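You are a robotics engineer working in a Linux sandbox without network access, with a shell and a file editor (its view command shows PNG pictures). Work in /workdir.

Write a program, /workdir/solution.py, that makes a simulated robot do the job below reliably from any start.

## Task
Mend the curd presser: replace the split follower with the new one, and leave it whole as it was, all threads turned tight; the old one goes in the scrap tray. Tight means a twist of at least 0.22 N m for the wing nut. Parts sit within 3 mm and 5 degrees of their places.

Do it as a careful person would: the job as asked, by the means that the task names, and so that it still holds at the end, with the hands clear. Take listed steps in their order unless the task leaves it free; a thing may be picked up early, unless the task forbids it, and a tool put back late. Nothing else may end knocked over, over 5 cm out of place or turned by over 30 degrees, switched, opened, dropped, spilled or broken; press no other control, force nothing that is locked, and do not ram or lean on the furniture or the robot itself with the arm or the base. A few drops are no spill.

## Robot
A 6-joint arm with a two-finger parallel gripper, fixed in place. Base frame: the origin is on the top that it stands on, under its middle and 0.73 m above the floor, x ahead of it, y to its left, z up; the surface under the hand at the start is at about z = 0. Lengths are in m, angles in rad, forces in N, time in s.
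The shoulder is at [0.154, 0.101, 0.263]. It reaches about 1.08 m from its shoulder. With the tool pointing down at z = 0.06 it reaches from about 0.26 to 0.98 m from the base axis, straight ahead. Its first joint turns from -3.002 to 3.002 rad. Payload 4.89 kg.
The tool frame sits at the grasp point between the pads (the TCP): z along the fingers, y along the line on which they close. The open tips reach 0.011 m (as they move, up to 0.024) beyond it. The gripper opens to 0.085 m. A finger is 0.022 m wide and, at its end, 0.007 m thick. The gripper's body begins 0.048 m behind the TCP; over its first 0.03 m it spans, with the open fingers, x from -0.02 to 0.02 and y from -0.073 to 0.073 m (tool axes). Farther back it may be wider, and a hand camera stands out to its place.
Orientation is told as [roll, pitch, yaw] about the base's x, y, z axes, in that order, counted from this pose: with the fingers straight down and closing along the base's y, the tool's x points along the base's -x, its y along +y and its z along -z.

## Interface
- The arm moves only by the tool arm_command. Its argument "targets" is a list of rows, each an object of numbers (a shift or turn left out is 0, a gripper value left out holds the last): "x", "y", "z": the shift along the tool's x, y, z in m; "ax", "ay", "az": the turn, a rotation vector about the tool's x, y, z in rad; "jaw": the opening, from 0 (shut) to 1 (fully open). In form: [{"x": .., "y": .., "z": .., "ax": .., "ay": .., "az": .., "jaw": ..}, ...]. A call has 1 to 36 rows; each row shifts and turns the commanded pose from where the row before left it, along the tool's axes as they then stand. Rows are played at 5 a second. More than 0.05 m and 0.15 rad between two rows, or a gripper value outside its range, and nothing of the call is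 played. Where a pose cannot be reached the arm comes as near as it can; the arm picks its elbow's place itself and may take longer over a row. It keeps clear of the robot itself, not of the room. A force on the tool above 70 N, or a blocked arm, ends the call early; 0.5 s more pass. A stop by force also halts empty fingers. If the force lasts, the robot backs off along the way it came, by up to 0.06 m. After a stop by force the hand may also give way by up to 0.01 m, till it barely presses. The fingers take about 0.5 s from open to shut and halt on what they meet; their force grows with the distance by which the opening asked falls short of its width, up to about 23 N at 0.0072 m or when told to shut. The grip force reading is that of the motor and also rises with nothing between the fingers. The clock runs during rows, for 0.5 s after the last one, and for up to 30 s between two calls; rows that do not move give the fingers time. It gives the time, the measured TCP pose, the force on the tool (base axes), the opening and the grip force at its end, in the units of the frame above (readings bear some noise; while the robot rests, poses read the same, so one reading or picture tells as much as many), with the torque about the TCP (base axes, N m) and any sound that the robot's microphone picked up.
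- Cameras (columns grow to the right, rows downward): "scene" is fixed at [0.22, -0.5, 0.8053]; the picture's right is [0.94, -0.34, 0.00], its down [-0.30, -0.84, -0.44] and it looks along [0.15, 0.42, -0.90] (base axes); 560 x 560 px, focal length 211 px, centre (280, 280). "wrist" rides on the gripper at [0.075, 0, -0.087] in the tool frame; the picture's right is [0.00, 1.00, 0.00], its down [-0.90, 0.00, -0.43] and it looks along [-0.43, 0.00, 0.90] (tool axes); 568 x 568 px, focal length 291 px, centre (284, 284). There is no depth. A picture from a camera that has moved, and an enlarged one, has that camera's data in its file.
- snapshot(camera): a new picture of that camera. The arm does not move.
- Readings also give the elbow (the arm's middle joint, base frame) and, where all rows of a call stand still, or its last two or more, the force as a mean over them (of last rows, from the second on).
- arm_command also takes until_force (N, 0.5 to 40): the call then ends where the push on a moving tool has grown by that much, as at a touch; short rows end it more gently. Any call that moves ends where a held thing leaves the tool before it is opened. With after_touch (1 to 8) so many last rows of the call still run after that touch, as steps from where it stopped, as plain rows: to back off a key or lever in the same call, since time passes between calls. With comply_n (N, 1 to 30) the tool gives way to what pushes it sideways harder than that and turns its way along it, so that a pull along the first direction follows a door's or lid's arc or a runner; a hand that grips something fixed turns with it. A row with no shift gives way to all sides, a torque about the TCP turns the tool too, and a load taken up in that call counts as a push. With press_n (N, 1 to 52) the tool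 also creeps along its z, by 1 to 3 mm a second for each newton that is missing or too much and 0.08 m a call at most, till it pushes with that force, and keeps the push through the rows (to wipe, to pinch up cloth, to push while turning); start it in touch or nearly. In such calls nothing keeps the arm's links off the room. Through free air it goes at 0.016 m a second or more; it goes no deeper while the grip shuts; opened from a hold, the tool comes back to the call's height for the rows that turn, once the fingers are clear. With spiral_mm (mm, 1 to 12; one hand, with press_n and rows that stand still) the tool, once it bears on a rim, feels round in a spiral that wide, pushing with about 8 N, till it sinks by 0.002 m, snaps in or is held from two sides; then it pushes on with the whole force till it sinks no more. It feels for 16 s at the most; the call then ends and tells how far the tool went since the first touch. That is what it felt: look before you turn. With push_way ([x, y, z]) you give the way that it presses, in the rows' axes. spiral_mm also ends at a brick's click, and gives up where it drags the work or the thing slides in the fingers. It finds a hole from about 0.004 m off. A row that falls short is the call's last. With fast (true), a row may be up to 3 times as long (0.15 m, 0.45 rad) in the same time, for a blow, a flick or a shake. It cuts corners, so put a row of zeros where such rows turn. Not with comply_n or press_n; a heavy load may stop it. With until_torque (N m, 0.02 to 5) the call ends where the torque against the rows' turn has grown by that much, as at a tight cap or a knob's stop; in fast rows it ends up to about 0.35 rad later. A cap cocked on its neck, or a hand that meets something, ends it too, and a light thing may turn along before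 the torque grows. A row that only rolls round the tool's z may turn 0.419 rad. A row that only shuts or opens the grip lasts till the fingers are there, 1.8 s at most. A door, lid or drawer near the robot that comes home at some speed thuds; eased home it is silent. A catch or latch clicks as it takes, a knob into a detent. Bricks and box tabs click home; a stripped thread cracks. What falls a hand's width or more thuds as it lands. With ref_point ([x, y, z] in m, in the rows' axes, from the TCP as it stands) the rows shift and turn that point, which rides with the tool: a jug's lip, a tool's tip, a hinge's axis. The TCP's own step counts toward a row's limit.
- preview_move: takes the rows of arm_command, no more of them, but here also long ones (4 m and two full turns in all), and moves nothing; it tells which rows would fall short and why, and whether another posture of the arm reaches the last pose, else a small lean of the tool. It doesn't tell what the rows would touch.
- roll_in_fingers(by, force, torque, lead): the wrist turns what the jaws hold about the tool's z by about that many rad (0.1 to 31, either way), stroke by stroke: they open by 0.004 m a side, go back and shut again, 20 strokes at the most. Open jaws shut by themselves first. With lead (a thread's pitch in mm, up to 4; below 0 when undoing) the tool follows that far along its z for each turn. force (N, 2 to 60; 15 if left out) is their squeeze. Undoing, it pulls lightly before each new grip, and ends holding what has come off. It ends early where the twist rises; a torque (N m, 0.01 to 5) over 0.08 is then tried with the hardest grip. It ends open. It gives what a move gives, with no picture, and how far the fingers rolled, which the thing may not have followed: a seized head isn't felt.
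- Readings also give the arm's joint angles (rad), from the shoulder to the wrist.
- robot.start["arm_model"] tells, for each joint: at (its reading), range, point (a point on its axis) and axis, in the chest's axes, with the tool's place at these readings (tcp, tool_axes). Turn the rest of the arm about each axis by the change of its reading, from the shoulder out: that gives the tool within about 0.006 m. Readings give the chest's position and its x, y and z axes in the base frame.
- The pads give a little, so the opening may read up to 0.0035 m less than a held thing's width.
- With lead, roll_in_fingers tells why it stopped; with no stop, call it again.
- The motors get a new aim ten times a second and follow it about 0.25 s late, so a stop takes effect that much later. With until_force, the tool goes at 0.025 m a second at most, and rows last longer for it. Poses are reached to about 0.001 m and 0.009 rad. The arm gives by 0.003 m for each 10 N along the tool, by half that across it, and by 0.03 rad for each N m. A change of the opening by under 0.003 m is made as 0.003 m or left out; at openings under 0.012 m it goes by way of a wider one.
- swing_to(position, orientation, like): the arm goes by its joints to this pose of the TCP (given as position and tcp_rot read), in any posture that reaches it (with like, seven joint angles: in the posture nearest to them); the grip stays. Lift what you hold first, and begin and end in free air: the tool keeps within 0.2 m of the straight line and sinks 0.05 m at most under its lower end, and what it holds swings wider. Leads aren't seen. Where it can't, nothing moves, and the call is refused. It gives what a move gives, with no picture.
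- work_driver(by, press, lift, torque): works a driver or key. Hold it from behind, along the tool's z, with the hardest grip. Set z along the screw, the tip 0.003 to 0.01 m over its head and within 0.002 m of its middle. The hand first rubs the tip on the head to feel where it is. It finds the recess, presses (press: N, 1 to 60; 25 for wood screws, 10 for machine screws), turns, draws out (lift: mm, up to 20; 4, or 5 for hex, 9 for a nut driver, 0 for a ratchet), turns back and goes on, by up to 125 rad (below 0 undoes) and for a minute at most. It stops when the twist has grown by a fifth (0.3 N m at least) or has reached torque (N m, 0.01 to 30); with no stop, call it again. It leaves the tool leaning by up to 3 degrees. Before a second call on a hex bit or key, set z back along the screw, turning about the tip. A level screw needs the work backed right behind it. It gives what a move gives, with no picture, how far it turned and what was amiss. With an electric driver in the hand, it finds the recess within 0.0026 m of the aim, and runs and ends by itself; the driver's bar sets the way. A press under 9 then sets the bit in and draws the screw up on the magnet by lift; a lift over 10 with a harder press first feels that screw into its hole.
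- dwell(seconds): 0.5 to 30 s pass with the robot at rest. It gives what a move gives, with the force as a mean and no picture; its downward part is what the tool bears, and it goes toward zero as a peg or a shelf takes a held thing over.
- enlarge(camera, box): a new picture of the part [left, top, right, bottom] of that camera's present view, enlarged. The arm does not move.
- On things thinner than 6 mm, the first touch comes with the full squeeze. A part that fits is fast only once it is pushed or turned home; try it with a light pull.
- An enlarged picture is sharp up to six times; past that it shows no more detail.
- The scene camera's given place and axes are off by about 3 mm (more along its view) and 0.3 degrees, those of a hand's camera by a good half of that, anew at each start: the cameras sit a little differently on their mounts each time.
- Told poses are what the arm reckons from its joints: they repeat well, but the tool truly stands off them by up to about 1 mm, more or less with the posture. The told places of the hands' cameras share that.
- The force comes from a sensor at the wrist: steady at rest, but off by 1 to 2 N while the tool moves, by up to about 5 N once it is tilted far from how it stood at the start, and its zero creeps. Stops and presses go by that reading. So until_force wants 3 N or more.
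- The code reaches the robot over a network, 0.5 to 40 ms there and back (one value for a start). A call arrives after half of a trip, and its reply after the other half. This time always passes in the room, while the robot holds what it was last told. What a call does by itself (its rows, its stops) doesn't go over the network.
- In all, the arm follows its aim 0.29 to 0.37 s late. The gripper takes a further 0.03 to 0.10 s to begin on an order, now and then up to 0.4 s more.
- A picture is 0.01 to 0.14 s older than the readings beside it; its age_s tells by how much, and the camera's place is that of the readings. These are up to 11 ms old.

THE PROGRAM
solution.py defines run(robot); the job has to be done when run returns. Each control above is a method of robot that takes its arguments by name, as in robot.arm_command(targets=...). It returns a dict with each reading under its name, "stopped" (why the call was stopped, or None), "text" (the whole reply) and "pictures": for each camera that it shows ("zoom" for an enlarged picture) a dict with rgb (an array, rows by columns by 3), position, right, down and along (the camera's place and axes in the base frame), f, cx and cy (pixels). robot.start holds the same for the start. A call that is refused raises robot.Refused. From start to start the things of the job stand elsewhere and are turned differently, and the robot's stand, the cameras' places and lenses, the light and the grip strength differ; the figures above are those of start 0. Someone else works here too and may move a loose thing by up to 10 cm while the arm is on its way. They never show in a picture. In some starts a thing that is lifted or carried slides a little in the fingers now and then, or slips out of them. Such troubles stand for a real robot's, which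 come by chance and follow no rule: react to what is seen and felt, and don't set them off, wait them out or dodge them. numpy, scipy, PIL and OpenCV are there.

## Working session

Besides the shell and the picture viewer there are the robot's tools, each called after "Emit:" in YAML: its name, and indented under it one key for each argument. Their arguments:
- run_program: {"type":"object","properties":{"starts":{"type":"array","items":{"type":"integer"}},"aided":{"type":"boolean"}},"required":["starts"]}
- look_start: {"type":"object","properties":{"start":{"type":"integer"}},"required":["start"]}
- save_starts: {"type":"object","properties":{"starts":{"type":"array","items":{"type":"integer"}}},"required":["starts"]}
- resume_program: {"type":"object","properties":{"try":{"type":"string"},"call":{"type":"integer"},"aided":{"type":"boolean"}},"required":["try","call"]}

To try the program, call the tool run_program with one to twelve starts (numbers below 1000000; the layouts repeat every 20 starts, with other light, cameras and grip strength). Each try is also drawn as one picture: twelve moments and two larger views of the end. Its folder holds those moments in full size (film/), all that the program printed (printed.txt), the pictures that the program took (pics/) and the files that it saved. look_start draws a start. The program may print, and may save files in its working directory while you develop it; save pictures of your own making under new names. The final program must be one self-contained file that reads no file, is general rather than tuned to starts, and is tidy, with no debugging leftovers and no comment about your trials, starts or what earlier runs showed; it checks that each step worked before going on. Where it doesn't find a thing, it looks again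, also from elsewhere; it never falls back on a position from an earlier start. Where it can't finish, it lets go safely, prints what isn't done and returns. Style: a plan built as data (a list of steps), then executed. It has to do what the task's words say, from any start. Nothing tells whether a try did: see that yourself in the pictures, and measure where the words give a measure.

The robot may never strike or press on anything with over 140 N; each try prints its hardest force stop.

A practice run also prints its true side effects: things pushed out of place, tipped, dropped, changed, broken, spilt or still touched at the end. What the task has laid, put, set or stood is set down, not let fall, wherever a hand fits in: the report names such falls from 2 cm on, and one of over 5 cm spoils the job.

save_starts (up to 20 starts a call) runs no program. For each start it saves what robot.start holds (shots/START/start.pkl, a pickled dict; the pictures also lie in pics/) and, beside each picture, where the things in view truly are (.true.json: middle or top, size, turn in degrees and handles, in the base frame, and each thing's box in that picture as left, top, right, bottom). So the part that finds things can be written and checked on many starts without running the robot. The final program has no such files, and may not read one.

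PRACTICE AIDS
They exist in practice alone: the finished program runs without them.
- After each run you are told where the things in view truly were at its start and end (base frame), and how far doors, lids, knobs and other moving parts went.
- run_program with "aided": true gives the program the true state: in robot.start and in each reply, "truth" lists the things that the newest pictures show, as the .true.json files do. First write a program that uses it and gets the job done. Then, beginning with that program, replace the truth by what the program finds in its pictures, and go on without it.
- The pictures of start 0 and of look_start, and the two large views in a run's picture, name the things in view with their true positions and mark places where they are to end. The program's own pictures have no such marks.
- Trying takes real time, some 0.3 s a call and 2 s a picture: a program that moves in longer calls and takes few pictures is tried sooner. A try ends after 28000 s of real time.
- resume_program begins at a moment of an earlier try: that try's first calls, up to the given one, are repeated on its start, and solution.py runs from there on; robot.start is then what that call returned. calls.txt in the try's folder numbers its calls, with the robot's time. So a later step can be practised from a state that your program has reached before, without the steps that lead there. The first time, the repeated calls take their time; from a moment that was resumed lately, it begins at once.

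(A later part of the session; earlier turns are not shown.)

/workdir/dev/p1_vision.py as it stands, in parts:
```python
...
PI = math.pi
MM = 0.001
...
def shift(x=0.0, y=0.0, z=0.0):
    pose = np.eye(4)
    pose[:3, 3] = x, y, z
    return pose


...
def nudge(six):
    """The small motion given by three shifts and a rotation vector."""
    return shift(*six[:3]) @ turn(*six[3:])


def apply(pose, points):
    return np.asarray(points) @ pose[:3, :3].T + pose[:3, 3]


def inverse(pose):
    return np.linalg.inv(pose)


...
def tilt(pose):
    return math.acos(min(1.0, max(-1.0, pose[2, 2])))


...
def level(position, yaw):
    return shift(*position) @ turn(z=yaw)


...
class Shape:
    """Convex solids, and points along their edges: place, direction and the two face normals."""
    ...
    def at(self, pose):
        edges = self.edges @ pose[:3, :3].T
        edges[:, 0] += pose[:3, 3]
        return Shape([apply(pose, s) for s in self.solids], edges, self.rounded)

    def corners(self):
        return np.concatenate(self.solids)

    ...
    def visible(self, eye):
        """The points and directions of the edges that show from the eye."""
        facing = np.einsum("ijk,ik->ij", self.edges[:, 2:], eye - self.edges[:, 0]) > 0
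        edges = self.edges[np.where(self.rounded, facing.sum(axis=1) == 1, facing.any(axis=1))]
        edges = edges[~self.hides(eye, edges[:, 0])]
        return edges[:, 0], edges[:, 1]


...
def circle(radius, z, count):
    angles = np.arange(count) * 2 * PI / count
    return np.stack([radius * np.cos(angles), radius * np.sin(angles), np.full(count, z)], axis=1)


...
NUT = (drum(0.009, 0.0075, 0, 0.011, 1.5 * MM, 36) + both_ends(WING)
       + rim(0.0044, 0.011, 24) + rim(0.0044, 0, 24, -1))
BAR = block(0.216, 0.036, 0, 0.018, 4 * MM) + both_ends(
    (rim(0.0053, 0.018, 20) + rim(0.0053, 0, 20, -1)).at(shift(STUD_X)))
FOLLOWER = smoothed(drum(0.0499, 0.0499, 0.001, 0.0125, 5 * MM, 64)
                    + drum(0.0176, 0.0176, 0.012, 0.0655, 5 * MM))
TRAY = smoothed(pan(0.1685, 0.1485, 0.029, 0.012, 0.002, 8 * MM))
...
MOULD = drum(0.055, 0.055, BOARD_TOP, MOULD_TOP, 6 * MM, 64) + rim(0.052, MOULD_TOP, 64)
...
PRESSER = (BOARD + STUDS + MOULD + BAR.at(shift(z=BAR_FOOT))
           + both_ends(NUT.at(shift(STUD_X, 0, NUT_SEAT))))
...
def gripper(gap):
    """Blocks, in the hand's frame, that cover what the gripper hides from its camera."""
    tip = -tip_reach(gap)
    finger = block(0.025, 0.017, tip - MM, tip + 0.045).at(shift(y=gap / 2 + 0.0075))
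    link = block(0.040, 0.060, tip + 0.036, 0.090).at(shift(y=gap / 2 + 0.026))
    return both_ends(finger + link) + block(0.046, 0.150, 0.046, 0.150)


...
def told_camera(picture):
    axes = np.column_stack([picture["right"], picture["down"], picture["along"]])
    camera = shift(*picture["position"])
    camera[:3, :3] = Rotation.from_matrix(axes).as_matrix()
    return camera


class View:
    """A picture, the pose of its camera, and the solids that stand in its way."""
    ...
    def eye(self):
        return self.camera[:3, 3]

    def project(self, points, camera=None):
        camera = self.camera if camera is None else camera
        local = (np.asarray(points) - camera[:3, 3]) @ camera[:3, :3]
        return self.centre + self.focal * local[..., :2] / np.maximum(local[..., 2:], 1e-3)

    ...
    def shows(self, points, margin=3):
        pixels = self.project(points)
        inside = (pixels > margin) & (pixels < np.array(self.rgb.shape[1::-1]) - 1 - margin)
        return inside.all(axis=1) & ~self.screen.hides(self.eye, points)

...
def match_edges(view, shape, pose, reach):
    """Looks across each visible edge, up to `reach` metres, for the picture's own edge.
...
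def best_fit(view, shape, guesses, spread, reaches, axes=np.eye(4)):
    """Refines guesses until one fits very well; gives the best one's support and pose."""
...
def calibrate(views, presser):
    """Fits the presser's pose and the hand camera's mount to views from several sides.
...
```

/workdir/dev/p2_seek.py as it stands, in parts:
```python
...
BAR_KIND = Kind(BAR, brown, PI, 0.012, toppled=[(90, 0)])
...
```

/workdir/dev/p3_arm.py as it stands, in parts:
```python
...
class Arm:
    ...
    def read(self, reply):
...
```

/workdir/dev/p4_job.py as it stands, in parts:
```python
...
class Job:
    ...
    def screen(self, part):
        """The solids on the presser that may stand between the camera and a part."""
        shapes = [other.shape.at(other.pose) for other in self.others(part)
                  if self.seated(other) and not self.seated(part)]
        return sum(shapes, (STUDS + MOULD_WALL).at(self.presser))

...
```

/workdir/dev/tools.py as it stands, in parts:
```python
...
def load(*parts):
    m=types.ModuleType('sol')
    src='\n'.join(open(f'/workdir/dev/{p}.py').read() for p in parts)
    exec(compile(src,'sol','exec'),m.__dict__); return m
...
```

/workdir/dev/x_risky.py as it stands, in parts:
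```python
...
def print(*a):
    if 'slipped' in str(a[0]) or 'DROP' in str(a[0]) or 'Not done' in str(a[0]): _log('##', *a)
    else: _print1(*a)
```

View /workdir/dev/a.png

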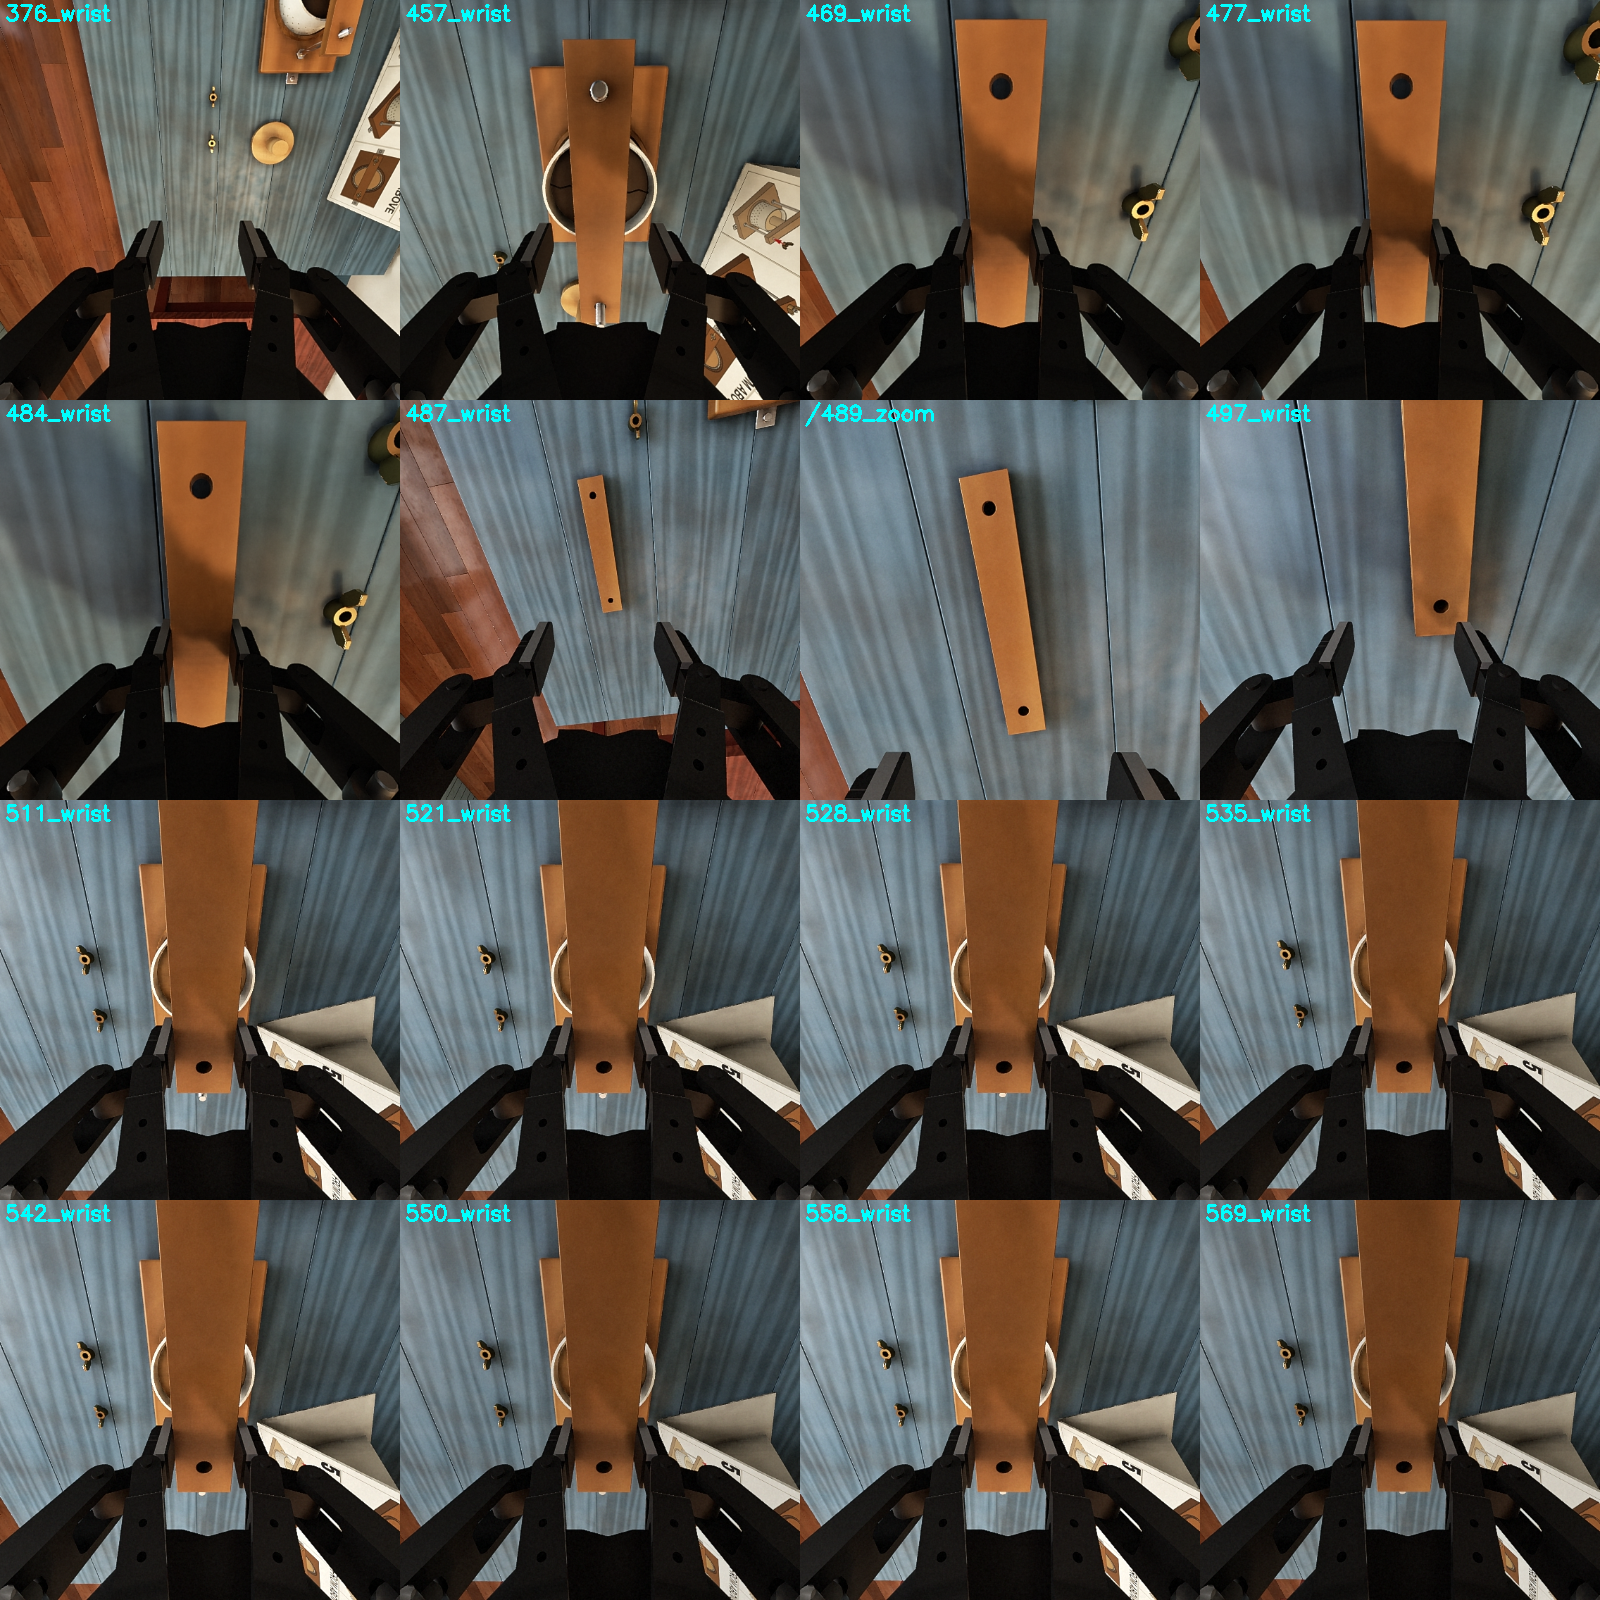

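```bash
cd /workdir/dev && cat > off.py <<'E'
import sys,json,glob,cv2,numpy as np
src=''.join(open(f'/workdir/dev/{p}').read() for p in('p1_vision.py','p2_seek.py','p3_arm.py','p4_job.py'))
exec(compile(src,'sol','exec'))
def pic(f):
    j=json.load(open(f[:-4]+'.json')); j['rgb']=cv2.imread(f)[...,::-1]; return j
def P(T):
    e = Rotation.from_matrix(T[:3, :3]).as_euler('ZYX', degrees=True)
    return f"({T[0,3]*1e3:.1f} {T[1,3]*1e3:.1f} {T[2,3]*1e3:.1f} y{e[0]:.1f} p{e[1]:.1f} r{e[2]:.1f})"
E
cat ../runs/038_start107/pics/469_wrist.json; echo; cat ../runs/038_start107/pics/000_wrist.json; echo; ls ../runs/038_start107/pics/*.png | head -8; grep -n "check_hold" -A4 ../runs/039_start107/log.txt | grep -A5 " bar " | cut -c1-200 | head -40
```

```text
{"position": [-0.0195, -0.7138, 0.13], "right": [1.0, -0.0041, 0.0024], "down": [-0.0048, -0.9014, 0.4331], "along": [0.0004, -0.4331, -0.9014], "f": 291.0, "cx": 284.0, "cy": 284.0, "age_s": 0.027}
{"position": [0.3792, -0.3773, 0.5172], "right": [-0.0002, 1.0, -0.0], "down": [0.9022, 0.0001, 0.4312], "along": [0.4312, 0.0, -0.9022], "f": 291.0, "cx": 284.0, "cy": 284.0, "age_s": 0.036}
../runs/038_start107/pics/000_scene.png
../runs/038_start107/pics/000_wrist.png
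../runs/038_start107/pics/006_wrist.png
../runs/038_start107/pics/011_wrist.png
../runs/038_start107/pics/016_wrist.png
../runs/038_start107/pics/020_wrist.png
../runs/038_start107/pics/025_wrist.png
../runs/038_start107/pics/033_zoom.png
515:   FIT42 bar lower.check_hold.best_fit s0.80 of5 (-21.0 -790.4 21.8 y-90.1 p0.2 r-0.1) inhand(1.1 -0.5 -23.0 y-0.0 p0.1 r-0.1) TRUE [-21, -789] z19 y-90.0 t0
516-467 t423.6 lower.settle.move n1 p -20.2 -788.6 32.6 r 0 3 -1573 j7 -0.27 F[-0.2, 0.0, -1.0] Tz0.01 g36.1  
517-468 t425.6 carry.lower.feel n13{'until_force': 4} p -20.0 -788.7 25.5 r 0 2 -1573 j7 -0.27 F[0.2, 0.2, 0.1] Tz0.01 g36.1 stopped in row 7: the force on the tool changed by as much as was asked; th
518-469 t426.7 lower.feel.pause n0 p -20.1 -788.8 25.5 r 0 2 -1573 j7 -0.27 F[0.2, 0.0, 0.7] Tz0.0 g36.1  
519-470 t427.7 carry.release.jaws n1 p -20.0 -788.8 25.5 r 0 2 -1573 j7 -0.27 F[0.0, 0.1, 0.1] Tz0.01 g64.1  
--
--
645:   FIT58 bar lower.check_hold.best_fit s0.88 of1 (250.2 -520.2 188.8 y-90.3 p-0.1 r0.3) inhand(-0.1 0.3 -26.8 y0.0 p-0.2 r0.1) TRUE [250, -520] z190 y-90.0 t0
646-578 t555.8 lower.settle.move n1 p 248.9 -519.8 206.7 r -5 7 -1576 j7 0.11 F[-0.2, 0.0, -0.6] Tz0.01 g36.1  
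647-579 t556.6 lower.settle.move n1 p 249.9 -520.5 206.4 r -6 5 -1576 j7 0.11 F[-0.2, 0.2, -0.9] Tz0.02 g36.1  
648-580 t563.0 carry.lower.feel n33{'until_force': 4} p 250.0 -520.4 168.0 r -4 5 -1576 j7 0.11 F[-0.2, -0.4, 0.7] Tz0.01 g36.1 stopped in row 29: the force on the tool changed by as much as was asked
649-581 t564.0 lower.feel.pause n0 p 249.9 -520.4 168.0 r -4 5 -1576 j7 0.11 F[-0.1, -0.5, 0.4] Tz0.02 g36.1  
--
```

```bash
cd /workdir/dev && cat > t_107.py <<'E'
from off import *
d='/workdir/runs/038_start107/pics/'
views=[View(pic(d+f'{n:03d}_wrist.png')) for n in (11,16,20,25)]
p0=pic(d+'000_wrist.png')
# nominal mount in hand frame
cam=told_camera(p0)
M=np.eye(4); M[:3,:3]=np.array([[0,0.9022,0.4312],[1,0,0],[0,0.4312,-0.9022]]); M[:3,3]=(-0.075,0,0.087)
g,pose,corr=calibrate(views,level((0.25,-0.52,0),-PI/2))
print(g,P(pose),P(corr))
for n in (469,477,484):
    p=pic(d+f'{n}_wrist.png'); told=told_camera(p); hand=told@inverse(M)
    v=View(p,told@corr,gripper(0.036).at(hand))
    hold=shift(z=-0.025)
    slides = [(0, 0, 0, 0, 0, 0)] + [sign * np.array(six) for six in ((5 * MM, 0, 0, 0, 0, 0), (0, 0, 0, 0, 0.15, 0)) for sign in (1, -1)]
    print(n,'hand',P(hand))
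    for six in slides:
        gr,q=best_fit(v,BAR,[hand@nudge(six)@hold],(3 * MM, MM, 3 * MM, 0.01, 0.06, 0.02),0.65*BAR_KIND.reaches,hand)
        print('  ',round(gr,2),P(inverse(hand)@q))
    if n==469:
        im=cv2.resize(p['rgb'][...,::-1].copy(),None,fx=2,fy=2)
        pts,_=BAR.visible(apply(inverse(q),v.eye)); pts=apply(q,pts); pts=pts[v.shows(pts)]
        for x,y in v.project(pts): cv2.circle(im,(int(2*x+1),int(2*y+1)),2,(0,255,0),-1)
        cv2.imwrite('a.png',im[:1000,300:850])
E
python3 t_107.py
```

```text
0.8443850858654952 (251.1 -519.7 0.0 y-90.0 p0.0 r0.0) (-0.6 -0.4 -9.0 y0.0 p-0.1 r-0.0)
469 hand (-19.6 -789.0 43.2 y-90.2 p-0.1 r0.1)
   0.78 (0.8 -0.6 -21.9 y0.2 p0.3 r-0.1)
   0.65 (2.0 -0.6 -22.2 y0.2 p0.5 r-0.0)
   0.63 (-2.4 -0.6 -22.2 y0.2 p0.6 r-0.0)
   0.78 (0.8 -0.6 -22.1 y0.2 p0.4 r-0.1)
   0.83 (0.3 -0.6 -21.1 y-0.3 p-2.6 r0.4)
477 hand (-18.1 -790.0 40.9 y-89.8 p3.0 r-0.3)
   0.9 (0.1 -0.2 -24.5 y-0.0 p-1.1 r-0.0)
   0.65 (5.4 -0.2 -24.4 y-0.0 p-1.1 r0.0)
   0.62 (-0.9 -0.0 -25.4 y0.4 p1.1 r-0.1)
   0.57 (-1.1 -0.1 -25.0 y0.6 p2.4 r-0.1)
   0.9 (0.1 -0.2 -24.4 y-0.0 p-1.2 r-0.0)
484 hand (-17.8 -789.0 37.6 y-89.8 p2.5 r-0.3)
   0.88 (0.2 -0.2 -24.4 y-0.0 p-1.4 r0.0)
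   0.71 (2.6 -0.2 -24.3 y-0.0 p-1.5 r0.0)
   0.88 (0.2 -0.2 -24.4 y-0.0 p-1.4 r0.0)
   0.61 (-0.3 -1.0 -20.4 y0.2 p0.3 r-0.1)
   0.88 (0.2 -0.2 -24.2 y-0.0 p-1.6 r0.0)
```

View /workdir/dev/a.png

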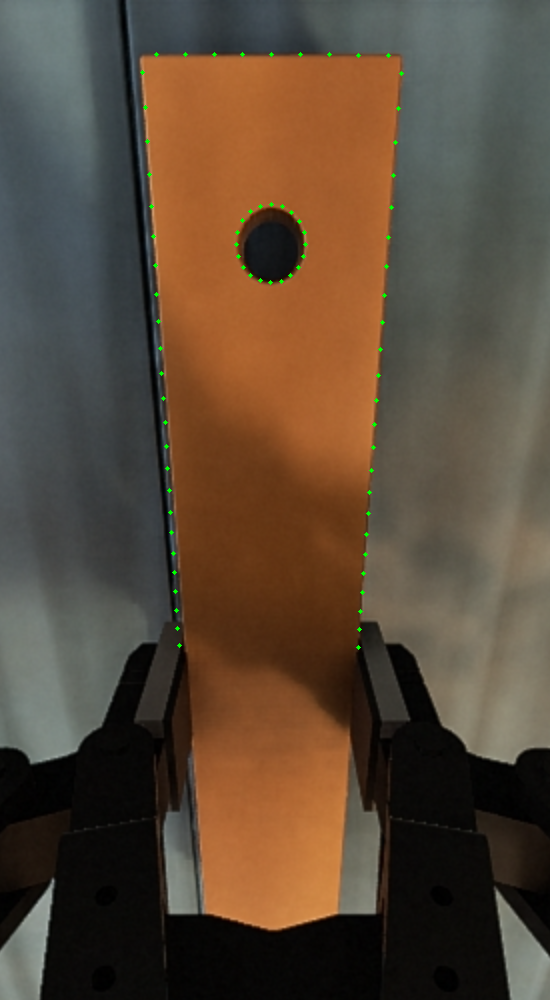

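```bash
cd /workdir/dev && nproc && grep -h CAL ../runs/03[5-9]*/log.txt | awk '{print $9,$10,$11,$NF}' | tr '\n' ';'; echo; cat > idx.py <<'E'
import glob,pickle
from multiprocessing import Pool
def one(f):
    try: p=pickle.load(open(f,'rb'))
    except Exception: return None
    if p.get('pose') is None: return None
    p.pop('png',None); p.pop('solids',None); p['guesses']=p['guesses'][:1]
    p['f']=f; return p
if __name__=='__main__':
    fs=sorted(glob.glob('/workdir/runs/0[23]*/fits/*.pkl')+glob.glob('/workdir/runs/04*/fits/*.pkl'))
    with Pool() as P: L=[p for p in P.map(one,fs,50) if p]
    pickle.dump(L,open('idx.pkl','wb')); print(len(fs),len(L))
E
time python3 idx.py; python3 - <<'E'
import pickle,collections
L=pickle.load(open('/workdir/dev/idx.pkl','rb'))
print(collections.Counter((p['shape'],p['who'].split('.')[-2]) for p in L if p['truth']).most_common())
E
```

```text
2
(0.6 -0.5 0.9 0.81;(-1.8 -0.3 -1.6 0.86;(-1.5 1.0 -3.2 0.85;(-1.0 -0.9 -2.1 0.72;(0.6 -3.8 -2.6 0.79;(-1.8 -0.3 1.6 0.87;(-0.3 1.2 1.2 0.82;(0.2 -3.0 1.1 0.83;(0.6 -0.5 1.0 0.82;(-1.5 1.5 -3.6 0.86;(0.1 -1.9 0.5 0.83;(-0.1 0.7 2.2 0.81;(0.1 1.0 0.7 0.86;(-1.3 -0.9 -2.3 0.72;(-0.2 0.6 2.6 0.85;(-1.9 -0.3 1.6 0.87;(-0.3 1.0 1.0 0.82;(0.2 -3.1 1.4 0.82;(0.7 -0.5 1.0 0.82;(-1.7 -0.3 -1.7 0.86;(-1.5 1.1 -3.2 0.86;(0.1 -1.8 0.6 0.83;(-2.5 1.5 -1.3 0.87;(-1.1 -1.0 -9.8 0.86;
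7754 7557
[(('nut', 'or_propped'), 2125), (('nut', 'view_at'), 1289), (('follower', 'or_propped'), 907), (('bar', 'or_propped'), 519), (('bar', 'view_at'), 513), (('bar', 'sight'), 497), (('follower', 'view_at'), 399), (('follower', 'sight'), 377), (('nut', 'sight'), 327), (('nut', 'check_hold'), 176), (('tray', 'sight'), 153), (('bar', 'check_hold'), 86), (('follower', 'check_hold'), 78), (('presser', 'sight'), 70), (('mould', 'mould'), 41)]
real	0m14.309s
user	0m3.714s
sys	0m3.405s
```

```bash
cd /workdir/dev && cat > t_hold.py <<'E'
from off import *
import pickle
L=pickle.load(open('idx.pkl','rb'))
for shape in sys.argv[1:]:
  sh={'bar':BAR,'nut':NUT,'follower':FOLLOWER}[shape]
  for p in L:
    if p['shape']==shape and 'check_hold' in p['who'] and p['truth']:
        c=apply(p['pose'],(sh.corners().min(0)+sh.corners().max(0))/2)
        T=[t for t in p['truth'] if 'centre' in t and shape in t['name']]
        if not T: continue
        t=min(T,key=lambda t:np.linalg.norm(c-t['centre']))
        h=inverse(p['axes']); g=p['guesses'][0]; cg=apply(h@g,(sh.corners().min(0)+sh.corners().max(0))/2)
        print(p['f'][14:-4].replace('/fits',''),f"{p['grade']:.2f}",P(h@p['pose']),'err',np.round(1e3*(apply(h,c)-apply(h,t['centre'])),1),'prior err',np.round(1e3*(cg-apply(h,t['centre'])),1),'tilt',t['tilt'],round(math.degrees(tilt(p['pose'])),1))
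E
python3 t_hold.py bar
```

```text
024_start20/022 0.82 (0.5 -0.9 -22.7 y-0.1 p-0.1 r-0.1) err [ 0.7 -0.7  3. ] prior err [0.2 0.2 0.7] tilt 0 0.1
024_start20/040 0.87 (-0.2 0.0 -26.9 y-0.0 p0.3 r0.1) err [-0.3 -0.4 -1.8] prior err [-0.2 -0.4  0.1] tilt 0 0.1
024_start29/022 0.88 (-0.0 -0.3 -25.1 y-0.2 p0.0 r0.0) err [ 0.5 -0.2  0.3] prior err [0.5 0.1 0.4] tilt 0 0.1
024_start29/038 0.90 (-0.3 -0.1 -26.7 y-0.0 p-0.1 r0.2) err [ 0.1  0.2 -1.1] prior err [0.4 0.3 0.6] tilt 0 0.4
025_start20/018 0.86 (0.2 -0.2 -25.1 y-0.2 p-0.3 r0.2) err [ 0.1  0.  -0.4] prior err [-0.1  0.2 -0.3] tilt 0 0.6
027_start20/018 0.82 (0.4 -0.8 -22.8 y-0.0 p-0.3 r-0.1) err [ 0.7 -0.4  2.6] prior err [0.3 0.4 0.4] tilt 0 0.1
027_start20/028 0.84 (-0.3 0.1 -27.0 y0.1 p0.4 r0.3) err [ 0.2  0.  -1.6] prior err [ 0.5 -0.   0.4] tilt 0 0.5
027_start29/021 0.90 (0.3 -0.2 -27.8 y-0.0 p0.0 r-0.1) err [-0.4  0.3 -0.6] prior err [-0.6  0.4  2.2] tilt 0 0.1
027_start35/018 0.89 (-0.2 -0.1 -25.9 y-0.1 p-0.2 r0.0) err [ 0.6  0.5 -0.5] prior err [0.8 0.6 0.4] tilt 0 0.3
027_start35/034 0.89 (-0.2 0.1 -26.8 y-0.3 p0.3 r0.2) err [ 0.   0.2 -0.8] prior err [0.2 0.1 1. ] tilt 0 0.6
027_start38/018 0.86 (-0.4 -0.3 -25.9 y0.2 p-0.4 r-0.2) err [ 0.  -0.5 -0.3] prior err [ 0.5 -0.3  0.6] tilt 0 0.4
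027_start38/026 0.86 (-0.4 0.0 -26.7 y0.4 p0.6 r0.0) err [ 0.4 -0.4 -1.4] prior err [ 0.7 -0.4  0.3] tilt 0 0.6
028_start20/018 0.88 (-0.2 -0.1 -25.5 y0.1 p-0.4 r0.1) err [ 0.1 -0.4 -0. ] prior err [ 0.4 -0.3  0.5] tilt 0 0.3
028_start20/035 0.83 (-1.0 -0.2 -25.3 y-0.1 p-0.4 r0.1) err [ 0.  -0.3 -0.3] prior err [ 1.  -0.1 -0. ] tilt 0 0.5
028_start35/018 0.89 (0.6 -0.1 -25.7 y-0.2 p-0.2 r0.0) err [ 0.3  0.4 -0.1] prior err [-0.3  0.5  0.6] tilt 0 0.3
028_start35/041 0.88 (-0.1 0.1 -26.3 y-0.1 p0.2 r0.2) err [ 0.4  0.4 -0.5] prior err [0.5 0.3 0.8] tilt 0 0.5
029_start20/018 0.90 (-0.7 -0.2 -25.1 y0.2 p-0.5 r0.1) err [-0.4 -0.7  0.4] prior err [ 0.4 -0.4  0.5] tilt 0 0.5
029_start20/035 0.88 (-1.1 0.1 -27.2 y0.3 p0.0 r-0.1) err [-0.1  0.  -1.7] prior err [ 0.9 -0.1  0.5] tilt 0 0.1
029_start29/018 0.89 (-0.3 -0.3 -27.9 y-0.0 p-0.1 r-0.0) err [ 0.  -0.2  0. ] prior err [0.3 0.1 2.9] tilt 0 0.1
029_start29/041 0.85 (-1.1 -0.1 -25.9 y0.0 p0.4 r0.2) err [ 0.3  0.3 -0.4] prior err [1.3 0.5 0.5] tilt 0 0.4
029_start35/018 0.90 (-0.3 -0.1 -25.3 y-0.1 p0.2 r0.0) err [ 0.2  0.5 -0.5] prior err [ 0.5  0.6 -0.2] tilt 0 0.3
029_start35/034 0.87 (-0.1 0.1 -26.3 y0.1 p0.4 r0.1) err [ 0.4  0.3 -0.7] prior err [0.5 0.2 0.6] tilt 0 0.5
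029_start46/022 0.89 (-0.0 -0.4 -25.4 y-0.2 p-0.5 r0.0) err [-0.2  1.1 -0.1] prior err [-0.   1.4  0.3] tilt 0 0.3
029_start46/038 0.92 (-0.9 0.1 -27.5 y-0.0 p-0.2 r-0.1) err [-1.3  0.8 -1.9] prior err [-0.3  0.7  0.6] tilt 0 0.2
030_start11/018 0.92 (-0.8 -0.2 -24.5 y0.1 p-0.7 r0.0) err [ 0.6 -1.   0.5] prior err [ 1.5 -0.8  0. ] tilt 0 0.6
030_start3/029 0.89 (-0.5 -0.2 -24.8 y-0.1 p-0.3 r0.0) err [ 0.4  0.  -0.1] prior err [ 0.9  0.2 -0.3] tilt 0 0.4
030_start3/045 0.88 (-0.3 0.2 -27.3 y-0.0 p-0.2 r-0.0) err [-0.1  0.6 -1.8] prior err [0.2 0.4 0.5] tilt 0 0.2
030_start5/057 0.88 (-0.6 -0.1 -22.9 y-0.3 p-4.8 r0.0) err [-0.1 -1.1 -0.7] prior err [ 1.3 -1.  -2.7] tilt 5 4.9
030_start7/018 0.90 (0.3 -0.2 -25.5 y0.1 p-0.3 r0.0) err [ 0.  -0.3  0.1] prior err [-0.2 -0.1  0.6] tilt 0 0.3
030_start8/018 0.94 (-0.3 -0.3 -25.8 y0.1 p-0.3 r0.1) err [-0.1 -0.8 -0.1] prior err [ 0.2 -0.5  0.7] tilt 0 0.4
031_start0/043 0.92 (-0.2 -0.3 -25.3 y-0.4 p-0.7 r0.1) err [ 0.7 -0.4  0.3] prior err [ 1.  -0.1  0.6] tilt 0 0.7
031_start0/094 0.91 (0.2 -0.3 -25.6 y0.2 p-0.7 r0.1) err [ 1.   0.4 -0.5] prior err [0.9 0.8 0.2] tilt 0 1.0
031_start1/046 0.91 (-0.8 -0.2 -24.8 y-0.2 p-0.2 r-0.0) err [-0.5 -0.6 -0.8] prior err [ 0.3 -0.4 -1. ] tilt 0 0.4
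031_start1/085 0.90 (-0.3 0.3 -27.6 y-0.2 p-0.2 r0.0) err [-0.5 -0.4 -2.6] prior err [-0.1 -0.7 -0. ] tilt 180 0.1
031_start1/086 0.89 (-0.4 0.3 -27.6 y-0.2 p-0.4 r0.1) err [-1.3 -0.8 -2.6] prior err [-1.2 -0.7 -2.6] tilt 180 0.2
031_start4/025 0.83 (0.4 -0.8 -22.3 y-0.2 p0.0 r-0.0) err [ 0.2 -0.4  3.1] prior err [-0.2  0.4  0.4] tilt 0 0.2
031_start4/064 0.84 (-0.7 0.1 -27.6 y0.2 p0.3 r0.1) err [-0.2  0.2 -2.1] prior err [0.4 0.1 0.5] tilt 180 0.2
031_start5/092 0.84 (0.8 -0.3 -24.5 y-0.1 p-0.1 r-0.0) err [-0.5 -1.   0.9] prior err [-1.3 -0.7  0.4] tilt 0 0.2
031_start5/153 0.97 (-0.3 0.0 -24.6 y0.0 p0.0 r0.2) err [-0.6 -0.1 -1.3] prior err [-0.3 -0.1 -1.7] tilt 180 0.3
031_start7/036 0.82 (0.2 -0.4 -24.8 y-0.2 p0.2 r0.0) err [ 0.4 -0.   0.8] prior err [0.2 0.4 0.6] tilt 0 0.3
031_start7/089 0.88 (-0.4 0.1 -27.1 y-0.2 p-0.2 r0.2) err [ 0.1 -0.6 -1.6] prior err [ 0.5 -0.7  0.5] tilt 180 0.1
031_start8/018 0.86 (0.9 -0.9 -21.8 y-0.3 p-0.8 r0.2) err [ 0.7 -1.1  2.1] prior err [-0.  -0.2 -1.1] tilt 0 0.8
033_start10/057 0.87 (-0.2 -0.2 -25.9 y0.1 p-0.0 r0.1) err [ 0.1 -0.4 -0.4] prior err [ 0.3 -0.2  0.5] tilt 0 0.0
033_start11/018 0.91 (0.0 -0.2 -24.8 y-0.3 p-0.5 r0.1) err [ 1.  -0.3 -0.3] prior err [ 1.1 -0.1 -0.5] tilt 0 0.5
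033_start11/069 0.92 (0.3 0.4 -27.1 y0.3 p-1.0 r0.4) err [ 0.5 -0.3 -1.8] prior err [ 0.3 -0.6  0.3] tilt 0 0.9
033_start12/109 0.85 (0.7 -0.7 -21.7 y0.0 p-0.2 r0.1) err [ 0.6 -0.6  2.7] prior err [-0.1  0.2 -0.6] tilt 180 0.3
033_start12/110 0.90 (0.4 -0.2 -31.3 y-0.1 p-0.2 r0.1) err [ 0.6 -0.2  0.4] prior err [ 1.  -0.7 10. ] tilt 180 0.3
033_start12/147 0.91 (-0.1 0.1 -26.0 y0.3 p0.2 r0.0) err [-0.3 -0.3 -1.4] prior err [-0.2 -0.4 -0.4] tilt 180 0.5
033_start13/086 0.80 (1.0 -0.9 -26.5 y-0.1 p0.7 r-0.1) err [ 0.8 -0.9  2.9] prior err [-0.3 -0.1  4.4] tilt 0 0.5
033_start2/024 0.85 (1.5 -0.2 -20.7 y0.0 p-0.2 r-0.0) err [-0.6 -0.1 -0.1] prior err [-2.   0.1 -4.4] tilt 0 0.3
033_start2/390 0.91 (-0.8 0.3 -30.2 y0.0 p0.0 r-0.1) err [-0.7  0.2 -3.8] prior err [ 0.1 -0.1  1.4] tilt 0 0.3
033_start4/018 0.82 (0.1 -1.0 -21.3 y0.1 p0.3 r-0.1) err [ 1.  -1.3  3.8] prior err [ 0.8 -0.3  0.1] tilt 0 0.4
033_start8/018 0.94 (-0.4 -0.2 -25.3 y0.0 p0.0 r0.2) err [-0.  -0.9 -0.3] prior err [ 0.3 -0.7 -0. ] tilt 0 0.2
033_start9/072 0.80 (0.2 -0.7 -23.5 y0.0 p0.4 r-0.0) err [ 0.2 -0.9  2.1] prior err [ 0.  -0.2  0.6] tilt 180 0.7
035_start11/018 0.88 (-0.5 -0.2 -24.3 y0.1 p-0.4 r0.2) err [ 0.7 -0.2  0.6] prior err [ 1.3  0.1 -0.1] tilt 0 0.5
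035_start11/052 0.91 (-1.0 0.4 -26.9 y0.4 p-1.4 r0.3) err [-0.3 -0.6 -2. ] prior err [ 1.  -0.9 -0.1] tilt 0 1.3
035_start12/032 0.87 (2.2 -0.3 -23.7 y-0.1 p-12.4 r-0.0) err [ 0.5 -0.4 -0.2] prior err [ 0.2 -0.2 -1.2] tilt 12 11.5
035_start12/048 0.88 (0.4 -0.3 -24.0 y-0.2 p4.7 r0.3) err [ 0.1 -0.   0.2] prior err [-1.   0.3 -0.8] tilt 6 4.7
035_start13/018 0.86 (4.3 -0.1 -24.0 y-0.1 p-11.3 r0.0) err [ 0.2 -0.6 -0.6] prior err [-2.3 -0.5 -1.4] tilt 11 10.8
035_start13/040 0.85 (-0.6 0.0 -25.5 y0.0 p7.3 r0.2) err [ 0.2  0.6 -2.1] prior err [-0.3  0.6 -1.5] tilt 8 7.4
035_start2/020 0.89 (1.1 -0.5 -20.7 y-0.2 p0.2 r-0.1) err [ 0.3 -0.7  0.1] prior err [-0.8 -0.2 -4.2] tilt 0 0.3
035_start2/061 0.74 (-0.2 -0.3 -26.5 y-0.5 p-2.0 r0.4) err [-0.7 -0.7  0.4] prior err [-0.2 -0.3  1.9] tilt 0 2.0
035_start2/062 0.86 (0.0 0.0 -29.0 y0.1 p0.6 r0.3) err [-0.1 -0.6 -2.2] prior err [-0.7 -0.9  0.3] tilt 1 2.4
035_start38/018 0.83 (-0.2 -0.2 -24.1 y-0.0 p-1.3 r0.2) err [-0.  -0.4  1.3] prior err [ 0.4 -0.2  0.4] tilt 0 1.2
035_start38/051 0.90 (-0.6 0.1 -34.6 y0.1 p0.7 r0.0) err [-0.1 -0.3 -1. ] prior err [ 0.3 -0.4  8.6] tilt 0 0.6
035_start6/018 0.82 (0.1 -0.8 -22.6 y-0.0 p0.3 r0.0) err [ 0.3 -0.5  2.6] prior err [0.2 0.3 0.2] tilt 0 0.4
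035_start6/034 0.87 (-0.0 0.1 -26.6 y0.2 p-0.8 r0.3) err [-0.7 -0.2 -1.8] prior err [-0.5 -0.3 -0.2] tilt 0 0.9
037_start0/028 0.89 (0.7 -0.3 -25.2 y-0.1 p-0.7 r0.1) err [-0.  -0.7  0.1] prior err [-0.6 -0.4  0.3] tilt 0 0.6
037_start0/044 0.93 (-0.1 -0.3 -25.1 y-0.0 p-0.8 r0.1) err [ 0.1 -0.1  0.1] prior err [0.4 0.2 0.2] tilt 0 0.7
037_start1/018 0.93 (-0.3 0.1 -26.6 y0.0 p0.5 r-0.0) err [-0.6 -0.  -1.7] prior err [-0.3 -0.1 -0.1] tilt 0 0.6
037_start1/036 0.88 (-0.4 0.1 -27.1 y0.2 p0.3 r0.1) err [-0.5 -0.6 -2.2] prior err [-0.1 -0.7 -0.1] tilt 0 0.4
037_start11/018 0.94 (-0.2 -0.3 -25.2 y0.0 p-0.6 r0.0) err [ 0.3 -0.8 -0.2] prior err [ 0.6 -0.6 -0. ] tilt 0 0.6
037_start11/034 0.93 (-0.4 0.2 -27.5 y0.2 p-0.0 r-0.1) err [-0.2 -0.4 -2.6] prior err [ 0.3 -0.6 -0.1] tilt 0 0.5
037_start12/039 0.95 (-0.0 -0.2 -25.1 y-0.3 p-0.3 r-0.1) err [ 0.2 -0.   0.3] prior err [0.3 0.2 0.4] tilt 0 0.3
037_start12/055 0.93 (-0.3 -0.2 -25.5 y0.0 p-0.1 r0.1) err [ 0.3 -0.2  0.2] prior err [ 0.6 -0.1  0.7] tilt 0 0.3
037_start13/018 0.90 (0.0 -0.2 -27.8 y-0.2 p-0.2 r0.2) err [-0.4 -0.3 -0.6] prior err [-0.4 -0.1  2.2] tilt 0 0.3
037_start13/041 0.87 (-0.0 0.1 -30.1 y0.1 p0.3 r-0.1) err [-0.8  0.8 -2. ] prior err [-0.8  0.7  3.1] tilt 0 0.5
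037_start15/028 0.90 (-0.0 -0.1 -30.2 y0.1 p-0.0 r-0.1) err [-0.  -0.6  0.2] prior err [-0.  -0.5  5.4] tilt 0 0.3
037_start15/046 0.80 (-0.5 0.2 -26.6 y0.0 p0.4 r0.3) err [-0.2  0.4 -0.7] prior err [0.3 0.2 0.9] tilt 0 0.3
039_start105/018 0.92 (-0.3 -0.3 -24.6 y0.1 p-0.5 r0.0) err [ 0.6 -0.3  0.4] prior err [ 0.9 -0.  -0. ] tilt 0 0.6
039_start105/034 0.88 (0.2 -0.3 -24.8 y-0.2 p-1.9 r0.3) err [-0.2 -0.2  0.8] prior err [-0.1  0.   0.6] tilt 0 2.2
039_start105/035 0.82 (0.2 -0.2 -24.8 y-0.2 p-1.9 r0.5) err [ 0.4 -0.5  0.4] prior err [ 0.4 -0.5  0.4] tilt 2 0.5
039_start105/036 0.85 (0.1 -0.3 -24.2 y-0.4 p-1.7 r0.5) err [-0.1 -0.4  1.4] prior err [ 0.  -0.4  0.9] tilt 2 0.4
039_start105/037 0.91 (0.3 -0.3 -24.3 y-0.4 p-1.7 r0.5) err [ 0.7 -0.4  0.5] prior err [ 0.5 -0.4  0.7] tilt 2 0.3
039_start107/042 0.80 (1.1 -0.5 -23.0 y-0.0 p0.1 r-0.1) err [1.4 0.  2.8] prior err [0.4 0.5 0.8] tilt 0 0.2
039_start107/058 0.88 (-0.1 0.3 -26.8 y0.0 p-0.2 r0.1) err [ 0.2  0.1 -1.2] prior err [ 0.3 -0.1  0.6] tilt 0 0.3
```

```bash
cd /workdir/runs && awk '/FIT33 /,/FIT39 /' 039_start105/log.txt | grep -v preview_move | cut -c1-190
```

```text
   FIT33 bar approach.view_at.best_fit s0.91 of1 (59.5 -781.2 0.0 y90.0 p0.0 r0.0)  TRUE [60, -781] z0 y-90.0 t0
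442 t514.0 take.grasp.feel n1{'until_force': 8} p 59.0 -780.7 50.2 r 3 -3 -1569 j7 -0.18 F[-0.1, 0.3, -0.1] Tz0.03 g63.6  
443 t514.9 grasp.settle.move n1 p 59.0 -780.7 50.2 r 3 -3 -1569 j7 -0.18 F[-0.2, 0.0, 0.0] Tz0.03 g63.6  
444 t515.7 grasp.settle.move n1 p 58.9 -780.7 49.1 r 3 -3 -1569 j7 -0.18 F[-0.2, 0.5, -0.1] Tz0.03 g63.6  
445 t516.6 grasp.settle.move n1 p 59.7 -780.8 47.9 r 3 -3 -1569 j7 -0.17 F[-0.5, -0.4, 0.3] Tz0.03 g63.6  
446 t518.8 grasp.straddle.feel n8{'until_force': 6} p 59.9 -781.0 25.1 r 3 -3 -1569 j7 -0.17 F[-0.5, 0.0, -0.3] Tz0.03 g63.6  
447 t519.7 straddle.settle.move n1 p 60.0 -780.9 25.1 r 3 -3 -1569 j7 -0.17 F[-0.6, 0.1, -0.2] Tz0.03 g63.6  
448 t520.9 take.grasp.jaws n1 p 59.9 -781.0 25.2 r 3 -3 -1569 j7 -0.17 F[-0.3, 0.3, -0.3] Tz0.04 g36.1  
449 t522.4 carry.take.feel n4{'until_force': 9} p 60.0 -780.9 34.5 r 3 -3 -1569 j7 -0.17 F[0.1, -0.3, -1.4] Tz0.0 g36.1  
450 t524.8 travel.rise.move n9 p 60.0 -780.3 259.9 r 3 -3 -1569 j7 -0.17 F[-0.6, 0.5, -1.9] Tz0.0 g36.1  
452 t528.5 lower.travel.move n15 p 300.2 -518.6 258.8 r 3 -3 -1569 j7 0.19 F[-1.1, -0.3, -1.2] Tz0.02 g36.1  
453 t529.6 lower.travel.move n2 p 300.0 -518.9 213.4 r 3 -3 -1569 j7 0.19 F[-0.5, 0.0, -1.4] Tz0.03 g36.1  
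454 t530.6 check_hold.look.pause n0 p 300.0 -518.9 213.6 r 3 -3 -1569 j7 0.19 F[-0.5, 0.1, -0.9] Tz0.03 g36.1  
455 snapshot check_hold.look.picture 
   FIT34 bar lower.check_hold.best_fit s0.88 of1 (299.8 -519.2 188.8 y-90.1 p-2.1 r0.5) inhand(0.2 -0.3 -24.8 y-0.2 p-1.9 r0.3) TRUE [300, -519] z188 y-90.0 t0
456 t531.5 lower.settle.move n1 p 300.6 -519.4 203.1 r -2 30 -1562 j7 0.19 F[-0.3, -0.2, -0.9] Tz0.03 g36.1  
457 t532.4 lower.settle.move n1 p 300.3 -520.4 203.7 r -2 31 -1562 j7 0.19 F[0.0, 0.1, -1.0] Tz0.03 g36.1  
458 t533.2 lower.settle.move n1 p 301.2 -521.3 204.0 r -2 31 -1562 j7 0.19 F[-0.1, 0.2, -1.0] Tz0.03 g36.1  
459 t534.1 lower.settle.move n1 p 301.1 -521.3 203.9 r -2 31 -1562 j7 0.19 F[-0.1, 0.1, -1.3] Tz0.02 g36.1  
460 t535.0 lower.settle.move n1 p 300.2 -521.0 204.8 r -2 31 -1562 j7 0.18 F[0.2, 0.3, -1.0] Tz0.02 g36.1  
461 t540.5 carry.lower.feel n33{'until_force': 4} p 300.2 -521.6 170.0 r -2 37 -1562 j7 0.18 F[-0.8, 0.3, -0.8] Tz0.04 g36.1 stopped in row 25: the force on the tool changed by as much as wa
462 t541.5 lower.feel.pause n0 p 300.2 -521.6 170.0 r -4 31 -1562 j7 0.18 F[-0.8, 3.6, 0.1] Tz0.03 g36.1  
463 t542.6 carry.rise.move n2 p 300.2 -521.3 209.6 r -3 28 -1562 j7 0.18 F[-0.9, 0.3, -1.5] Tz0.01 g36.1  
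464 t543.4 lower.travel.move n1 p 300.0 -521.9 214.2 r -3 28 -1562 j7 0.18 F[-1.0, -0.3, -1.4] Tz0.01 g36.1  
465 t544.4 check_hold.look.pause n0 p 299.9 -522.0 214.1 r -3 28 -1562 j7 0.18 F[-0.9, -0.3, -1.5] Tz0.01 g36.1  
466 snapshot check_hold.look.picture 
   FIT35 bar lower.check_hold.best_fit s0.82 of1 (299.6 -521.5 189.4 y-89.7 p-0.3 r0.3) inhand(0.2 -0.2 -24.8 y-0.2 p-1.9 r0.5) TRUE [300, -521] z185 y-90.0 t2
467 t545.4 lower.settle.move n1 p 300.2 -522.3 204.6 r -12 28 -1562 j7 0.19 F[-0.8, 0.4, -1.1] Tz0.03 g36.1  
468 t546.2 lower.settle.move n1 p 300.4 -521.1 204.3 r -12 30 -1562 j7 0.19 F[-0.8, 0.1, -1.0] Tz0.03 g36.1  
469 t551.0 carry.lower.feel n33{'until_force': 4} p 300.3 -521.7 175.4 r -12 35 -1562 j7 0.19 F[-0.2, 0.2, -0.9] Tz0.02 g36.1 stopped in row 21: the force on the tool changed by as much as w
470 t552.0 lower.feel.pause n0 p 300.3 -521.7 175.5 r -12 35 -1562 j7 0.19 F[0.2, -0.1, -0.6] Tz0.03 g36.1  
471 t553.1 carry.rise.move n2 p 300.1 -521.6 210.0 r -12 35 -1562 j7 0.19 F[-0.3, 0.2, -1.4] Tz0.0 g36.1  
472 t554.0 lower.travel.move n1 p 300.2 -521.7 214.7 r -12 35 -1562 j7 0.19 F[-0.6, 0.0, -1.8] Tz0.0 g36.1  
473 t555.0 check_hold.look.pause n0 p 300.1 -521.7 214.6 r -12 35 -1562 j7 0.19 F[-0.6, 0.1, -1.9] Tz0.0 g36.1  
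474 snapshot check_hold.look.picture 
   FIT36 bar lower.check_hold.best_fit s0.85 of1 (299.5 -520.9 190.5 y-89.9 p0.3 r-0.2) inhand(0.1 -0.3 -24.2 y-0.4 p-1.7 r0.5) TRUE [300, -521] z185 y-90.0 t2
475 t555.9 lower.settle.move n1 p 301.1 -522.1 204.3 r -12 26 -1562 j7 0.19 F[-0.5, -0.5, -1.2] Tz0.03 g36.1  
476 t556.8 lower.settle.move n1 p 302.4 -521.2 203.9 r -12 26 -1562 j7 0.19 F[-0.2, -0.4, -1.1] Tz0.03 g36.1  
477 t557.6 lower.settle.move n1 p 302.2 -521.3 203.6 r -12 26 -1562 j7 0.19 F[-0.2, -0.5, -1.5] Tz0.03 g36.1  
478 t559.0 carry.lower.feel n34{'until_force': 4} p 301.9 -521.3 201.8 r -12 24 -1562 j7 0.19 F[0.1, 0.5, 0.0] Tz0.02 g36.1 stopped in row 4: the force on the tool changed by as much as was 
479 t560.0 lower.feel.pause n0 p 301.9 -521.4 201.8 r -12 24 -1562 j7 0.19 F[0.2, 0.4, -0.3] Tz0.03 g36.1  
480 t560.8 carry.rise.move n1 p 301.8 -521.3 209.4 r -12 26 -1562 j7 0.19 F[0.5, 0.2, -1.5] Tz0.01 g36.1  
481 t561.7 lower.travel.move n1 p 301.0 -521.0 212.7 r -12 26 -1562 j7 0.19 F[0.7, -0.2, -1.7] Tz0.01 g36.1  
482 t562.7 check_hold.look.pause n0 p 301.1 -521.1 212.8 r -12 26 -1562 j7 0.19 F[0.8, -0.1, -1.7] Tz0.01 g36.1  
483 snapshot check_hold.look.picture 
   FIT37 bar lower.check_hold.best_fit s0.91 of1 (300.6 -520.7 188.5 y-89.8 p-0.2 r-0.2) inhand(0.3 -0.3 -24.3 y-0.4 p-1.7 r0.5) TRUE [301, -520] z185 y-90.0 t2
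484 t563.6 lower.settle.move n1 p 301.1 -520.3 203.9 r -12 26 -1562 j7 0.19 F[-0.5, 0.4, -0.9] Tz0.02 g36.1  
485 t570.0 carry.lower.feel n34{'until_force': 4} p 300.5 -521.4 163.6 r -12 25 -1562 j7 0.19 F[-0.3, -0.8, 0.3] Tz0.02 g36.1 stopped in row 29: the force on the tool changed by as much as w
486 t571.0 lower.feel.pause n0 p 300.5 -521.4 163.6 r -12 26 -1562 j7 0.19 F[-0.3, -0.5, 0.3] Tz0.02 g36.1  
487 t572.1 carry.release.jaws n1 p 300.5 -521.4 163.6 r -12 26 -1562 j7 0.19 F[-0.5, -0.4, 0.3] Tz0.03 g64.0  
488 t572.9 install.carry.move n1 p 300.5 -521.2 186.0 r -12 24 -1562 j7 0.19 F[-0.3, 0.4, -1.0] Tz0.0 g64.0  
489 t574.0 view_at.look.pause n0 p 300.6 -521.4 185.9 r -12 26 -1562 j7 0.19 F[-0.2, 0.4, -0.7] Tz0.0 g64.0  
490 snapshot view_at.look.picture 
   FIT38 bar carry.view_at.best_fit s0.91 of1 (300.3 -520.7 138.0 y-89.5 p0.0 r0.0)  TRUE [300, -521] z138 y-90.0 t0
## Done: put the cross bar on the studs.
491 t575.1 grasp.approach.jaws n1 p 300.6 -521.4 185.9 r -12 26 -1562 j7 0.19 F[-0.3, 0.4, -0.8] Tz0.01 g51.3  
492 t576.2 visit.rise.move n2 p 300.6 -521.1 260.3 r -11 28 -1562 j7 0.19 F[-0.2, 0.6, 0.0] Tz-0.01 g51.3  
495 t578.0 visit.travel.move n5 p 130.4 -622.0 260.3 r 3 0 -1670 j7 -0.00 F[-0.2, 0.3, -0.5] Tz0.02 g51.3  
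496 t579.0 lookouts.look.pause n0 p 130.5 -622.0 260.3 r 2 -2 -1670 j7 -0.01 F[0.2, 0.0, -0.4] Tz0.02 g51.3  
497 snapshot lookouts.look.picture 
   FIT39 nut search.sight.best_fit s0.83 of1 (130.5 -621.1 0.0 y88.7 p0.0 r0.0)  TRUE [130, -620] z0 y-90.0 t0
```

```bash
cd /workdir/dev && cat >> off.py <<'E'
import pickle
SH={'bar':BAR,'nut':NUT,'follower':FOLLOWER,'tray':TRAY,'presser':PRESSER,'mould':MOULD}
def load(f,screen=None):
    p=pickle.load(open(f if f.startswith('/') else '/workdir/runs/'+f.replace('/','/fits/')+'.pkl','rb'))
    rgb=cv2.imdecode(p['png'],1)[...,::-1]
    c=p['camera']
    v=View(dict(rgb=rgb,f=p['focal'],cx=p['centre'][0]+.5,cy=p['centre'][1]+.5),c,Shape(p['solids']) if screen is None else screen(p))
    return p,v
def over(v,shape,pose,k=2):
    im=cv2.resize(v.rgb.astype('u1')[...,::-1].copy(),None,fx=k,fy=k,interpolation=cv2.INTER_CUBIC)
    pts,ac,found,w=match_edges(v,shape,pose,0)
    px=v.project(apply(pose,pts)); miss=np.abs(((px-found)*ac).sum(1))
    for (x,y),m,ww in zip(px,miss,w): cv2.circle(im,(int(k*(x+.5)),int(k*(y+.5))),2,(0,255,0) if m<1.3 and ww>.3 else (255,0,255),-1)
    return im
E
python3 - <<'E'
import sys; sys.path.insert(0,'/workdir/dev')
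from off import *
ims=[]
for f in ('039_start105/034','037_start11/034','035_start12/032'):
    p,v=load(f); ims.append(over(v,BAR,p['pose'])[:1000,330:810])
cv2.imwrite('/workdir/dev/a.png',np.hstack(ims))
E
```

```text
(no output)
```

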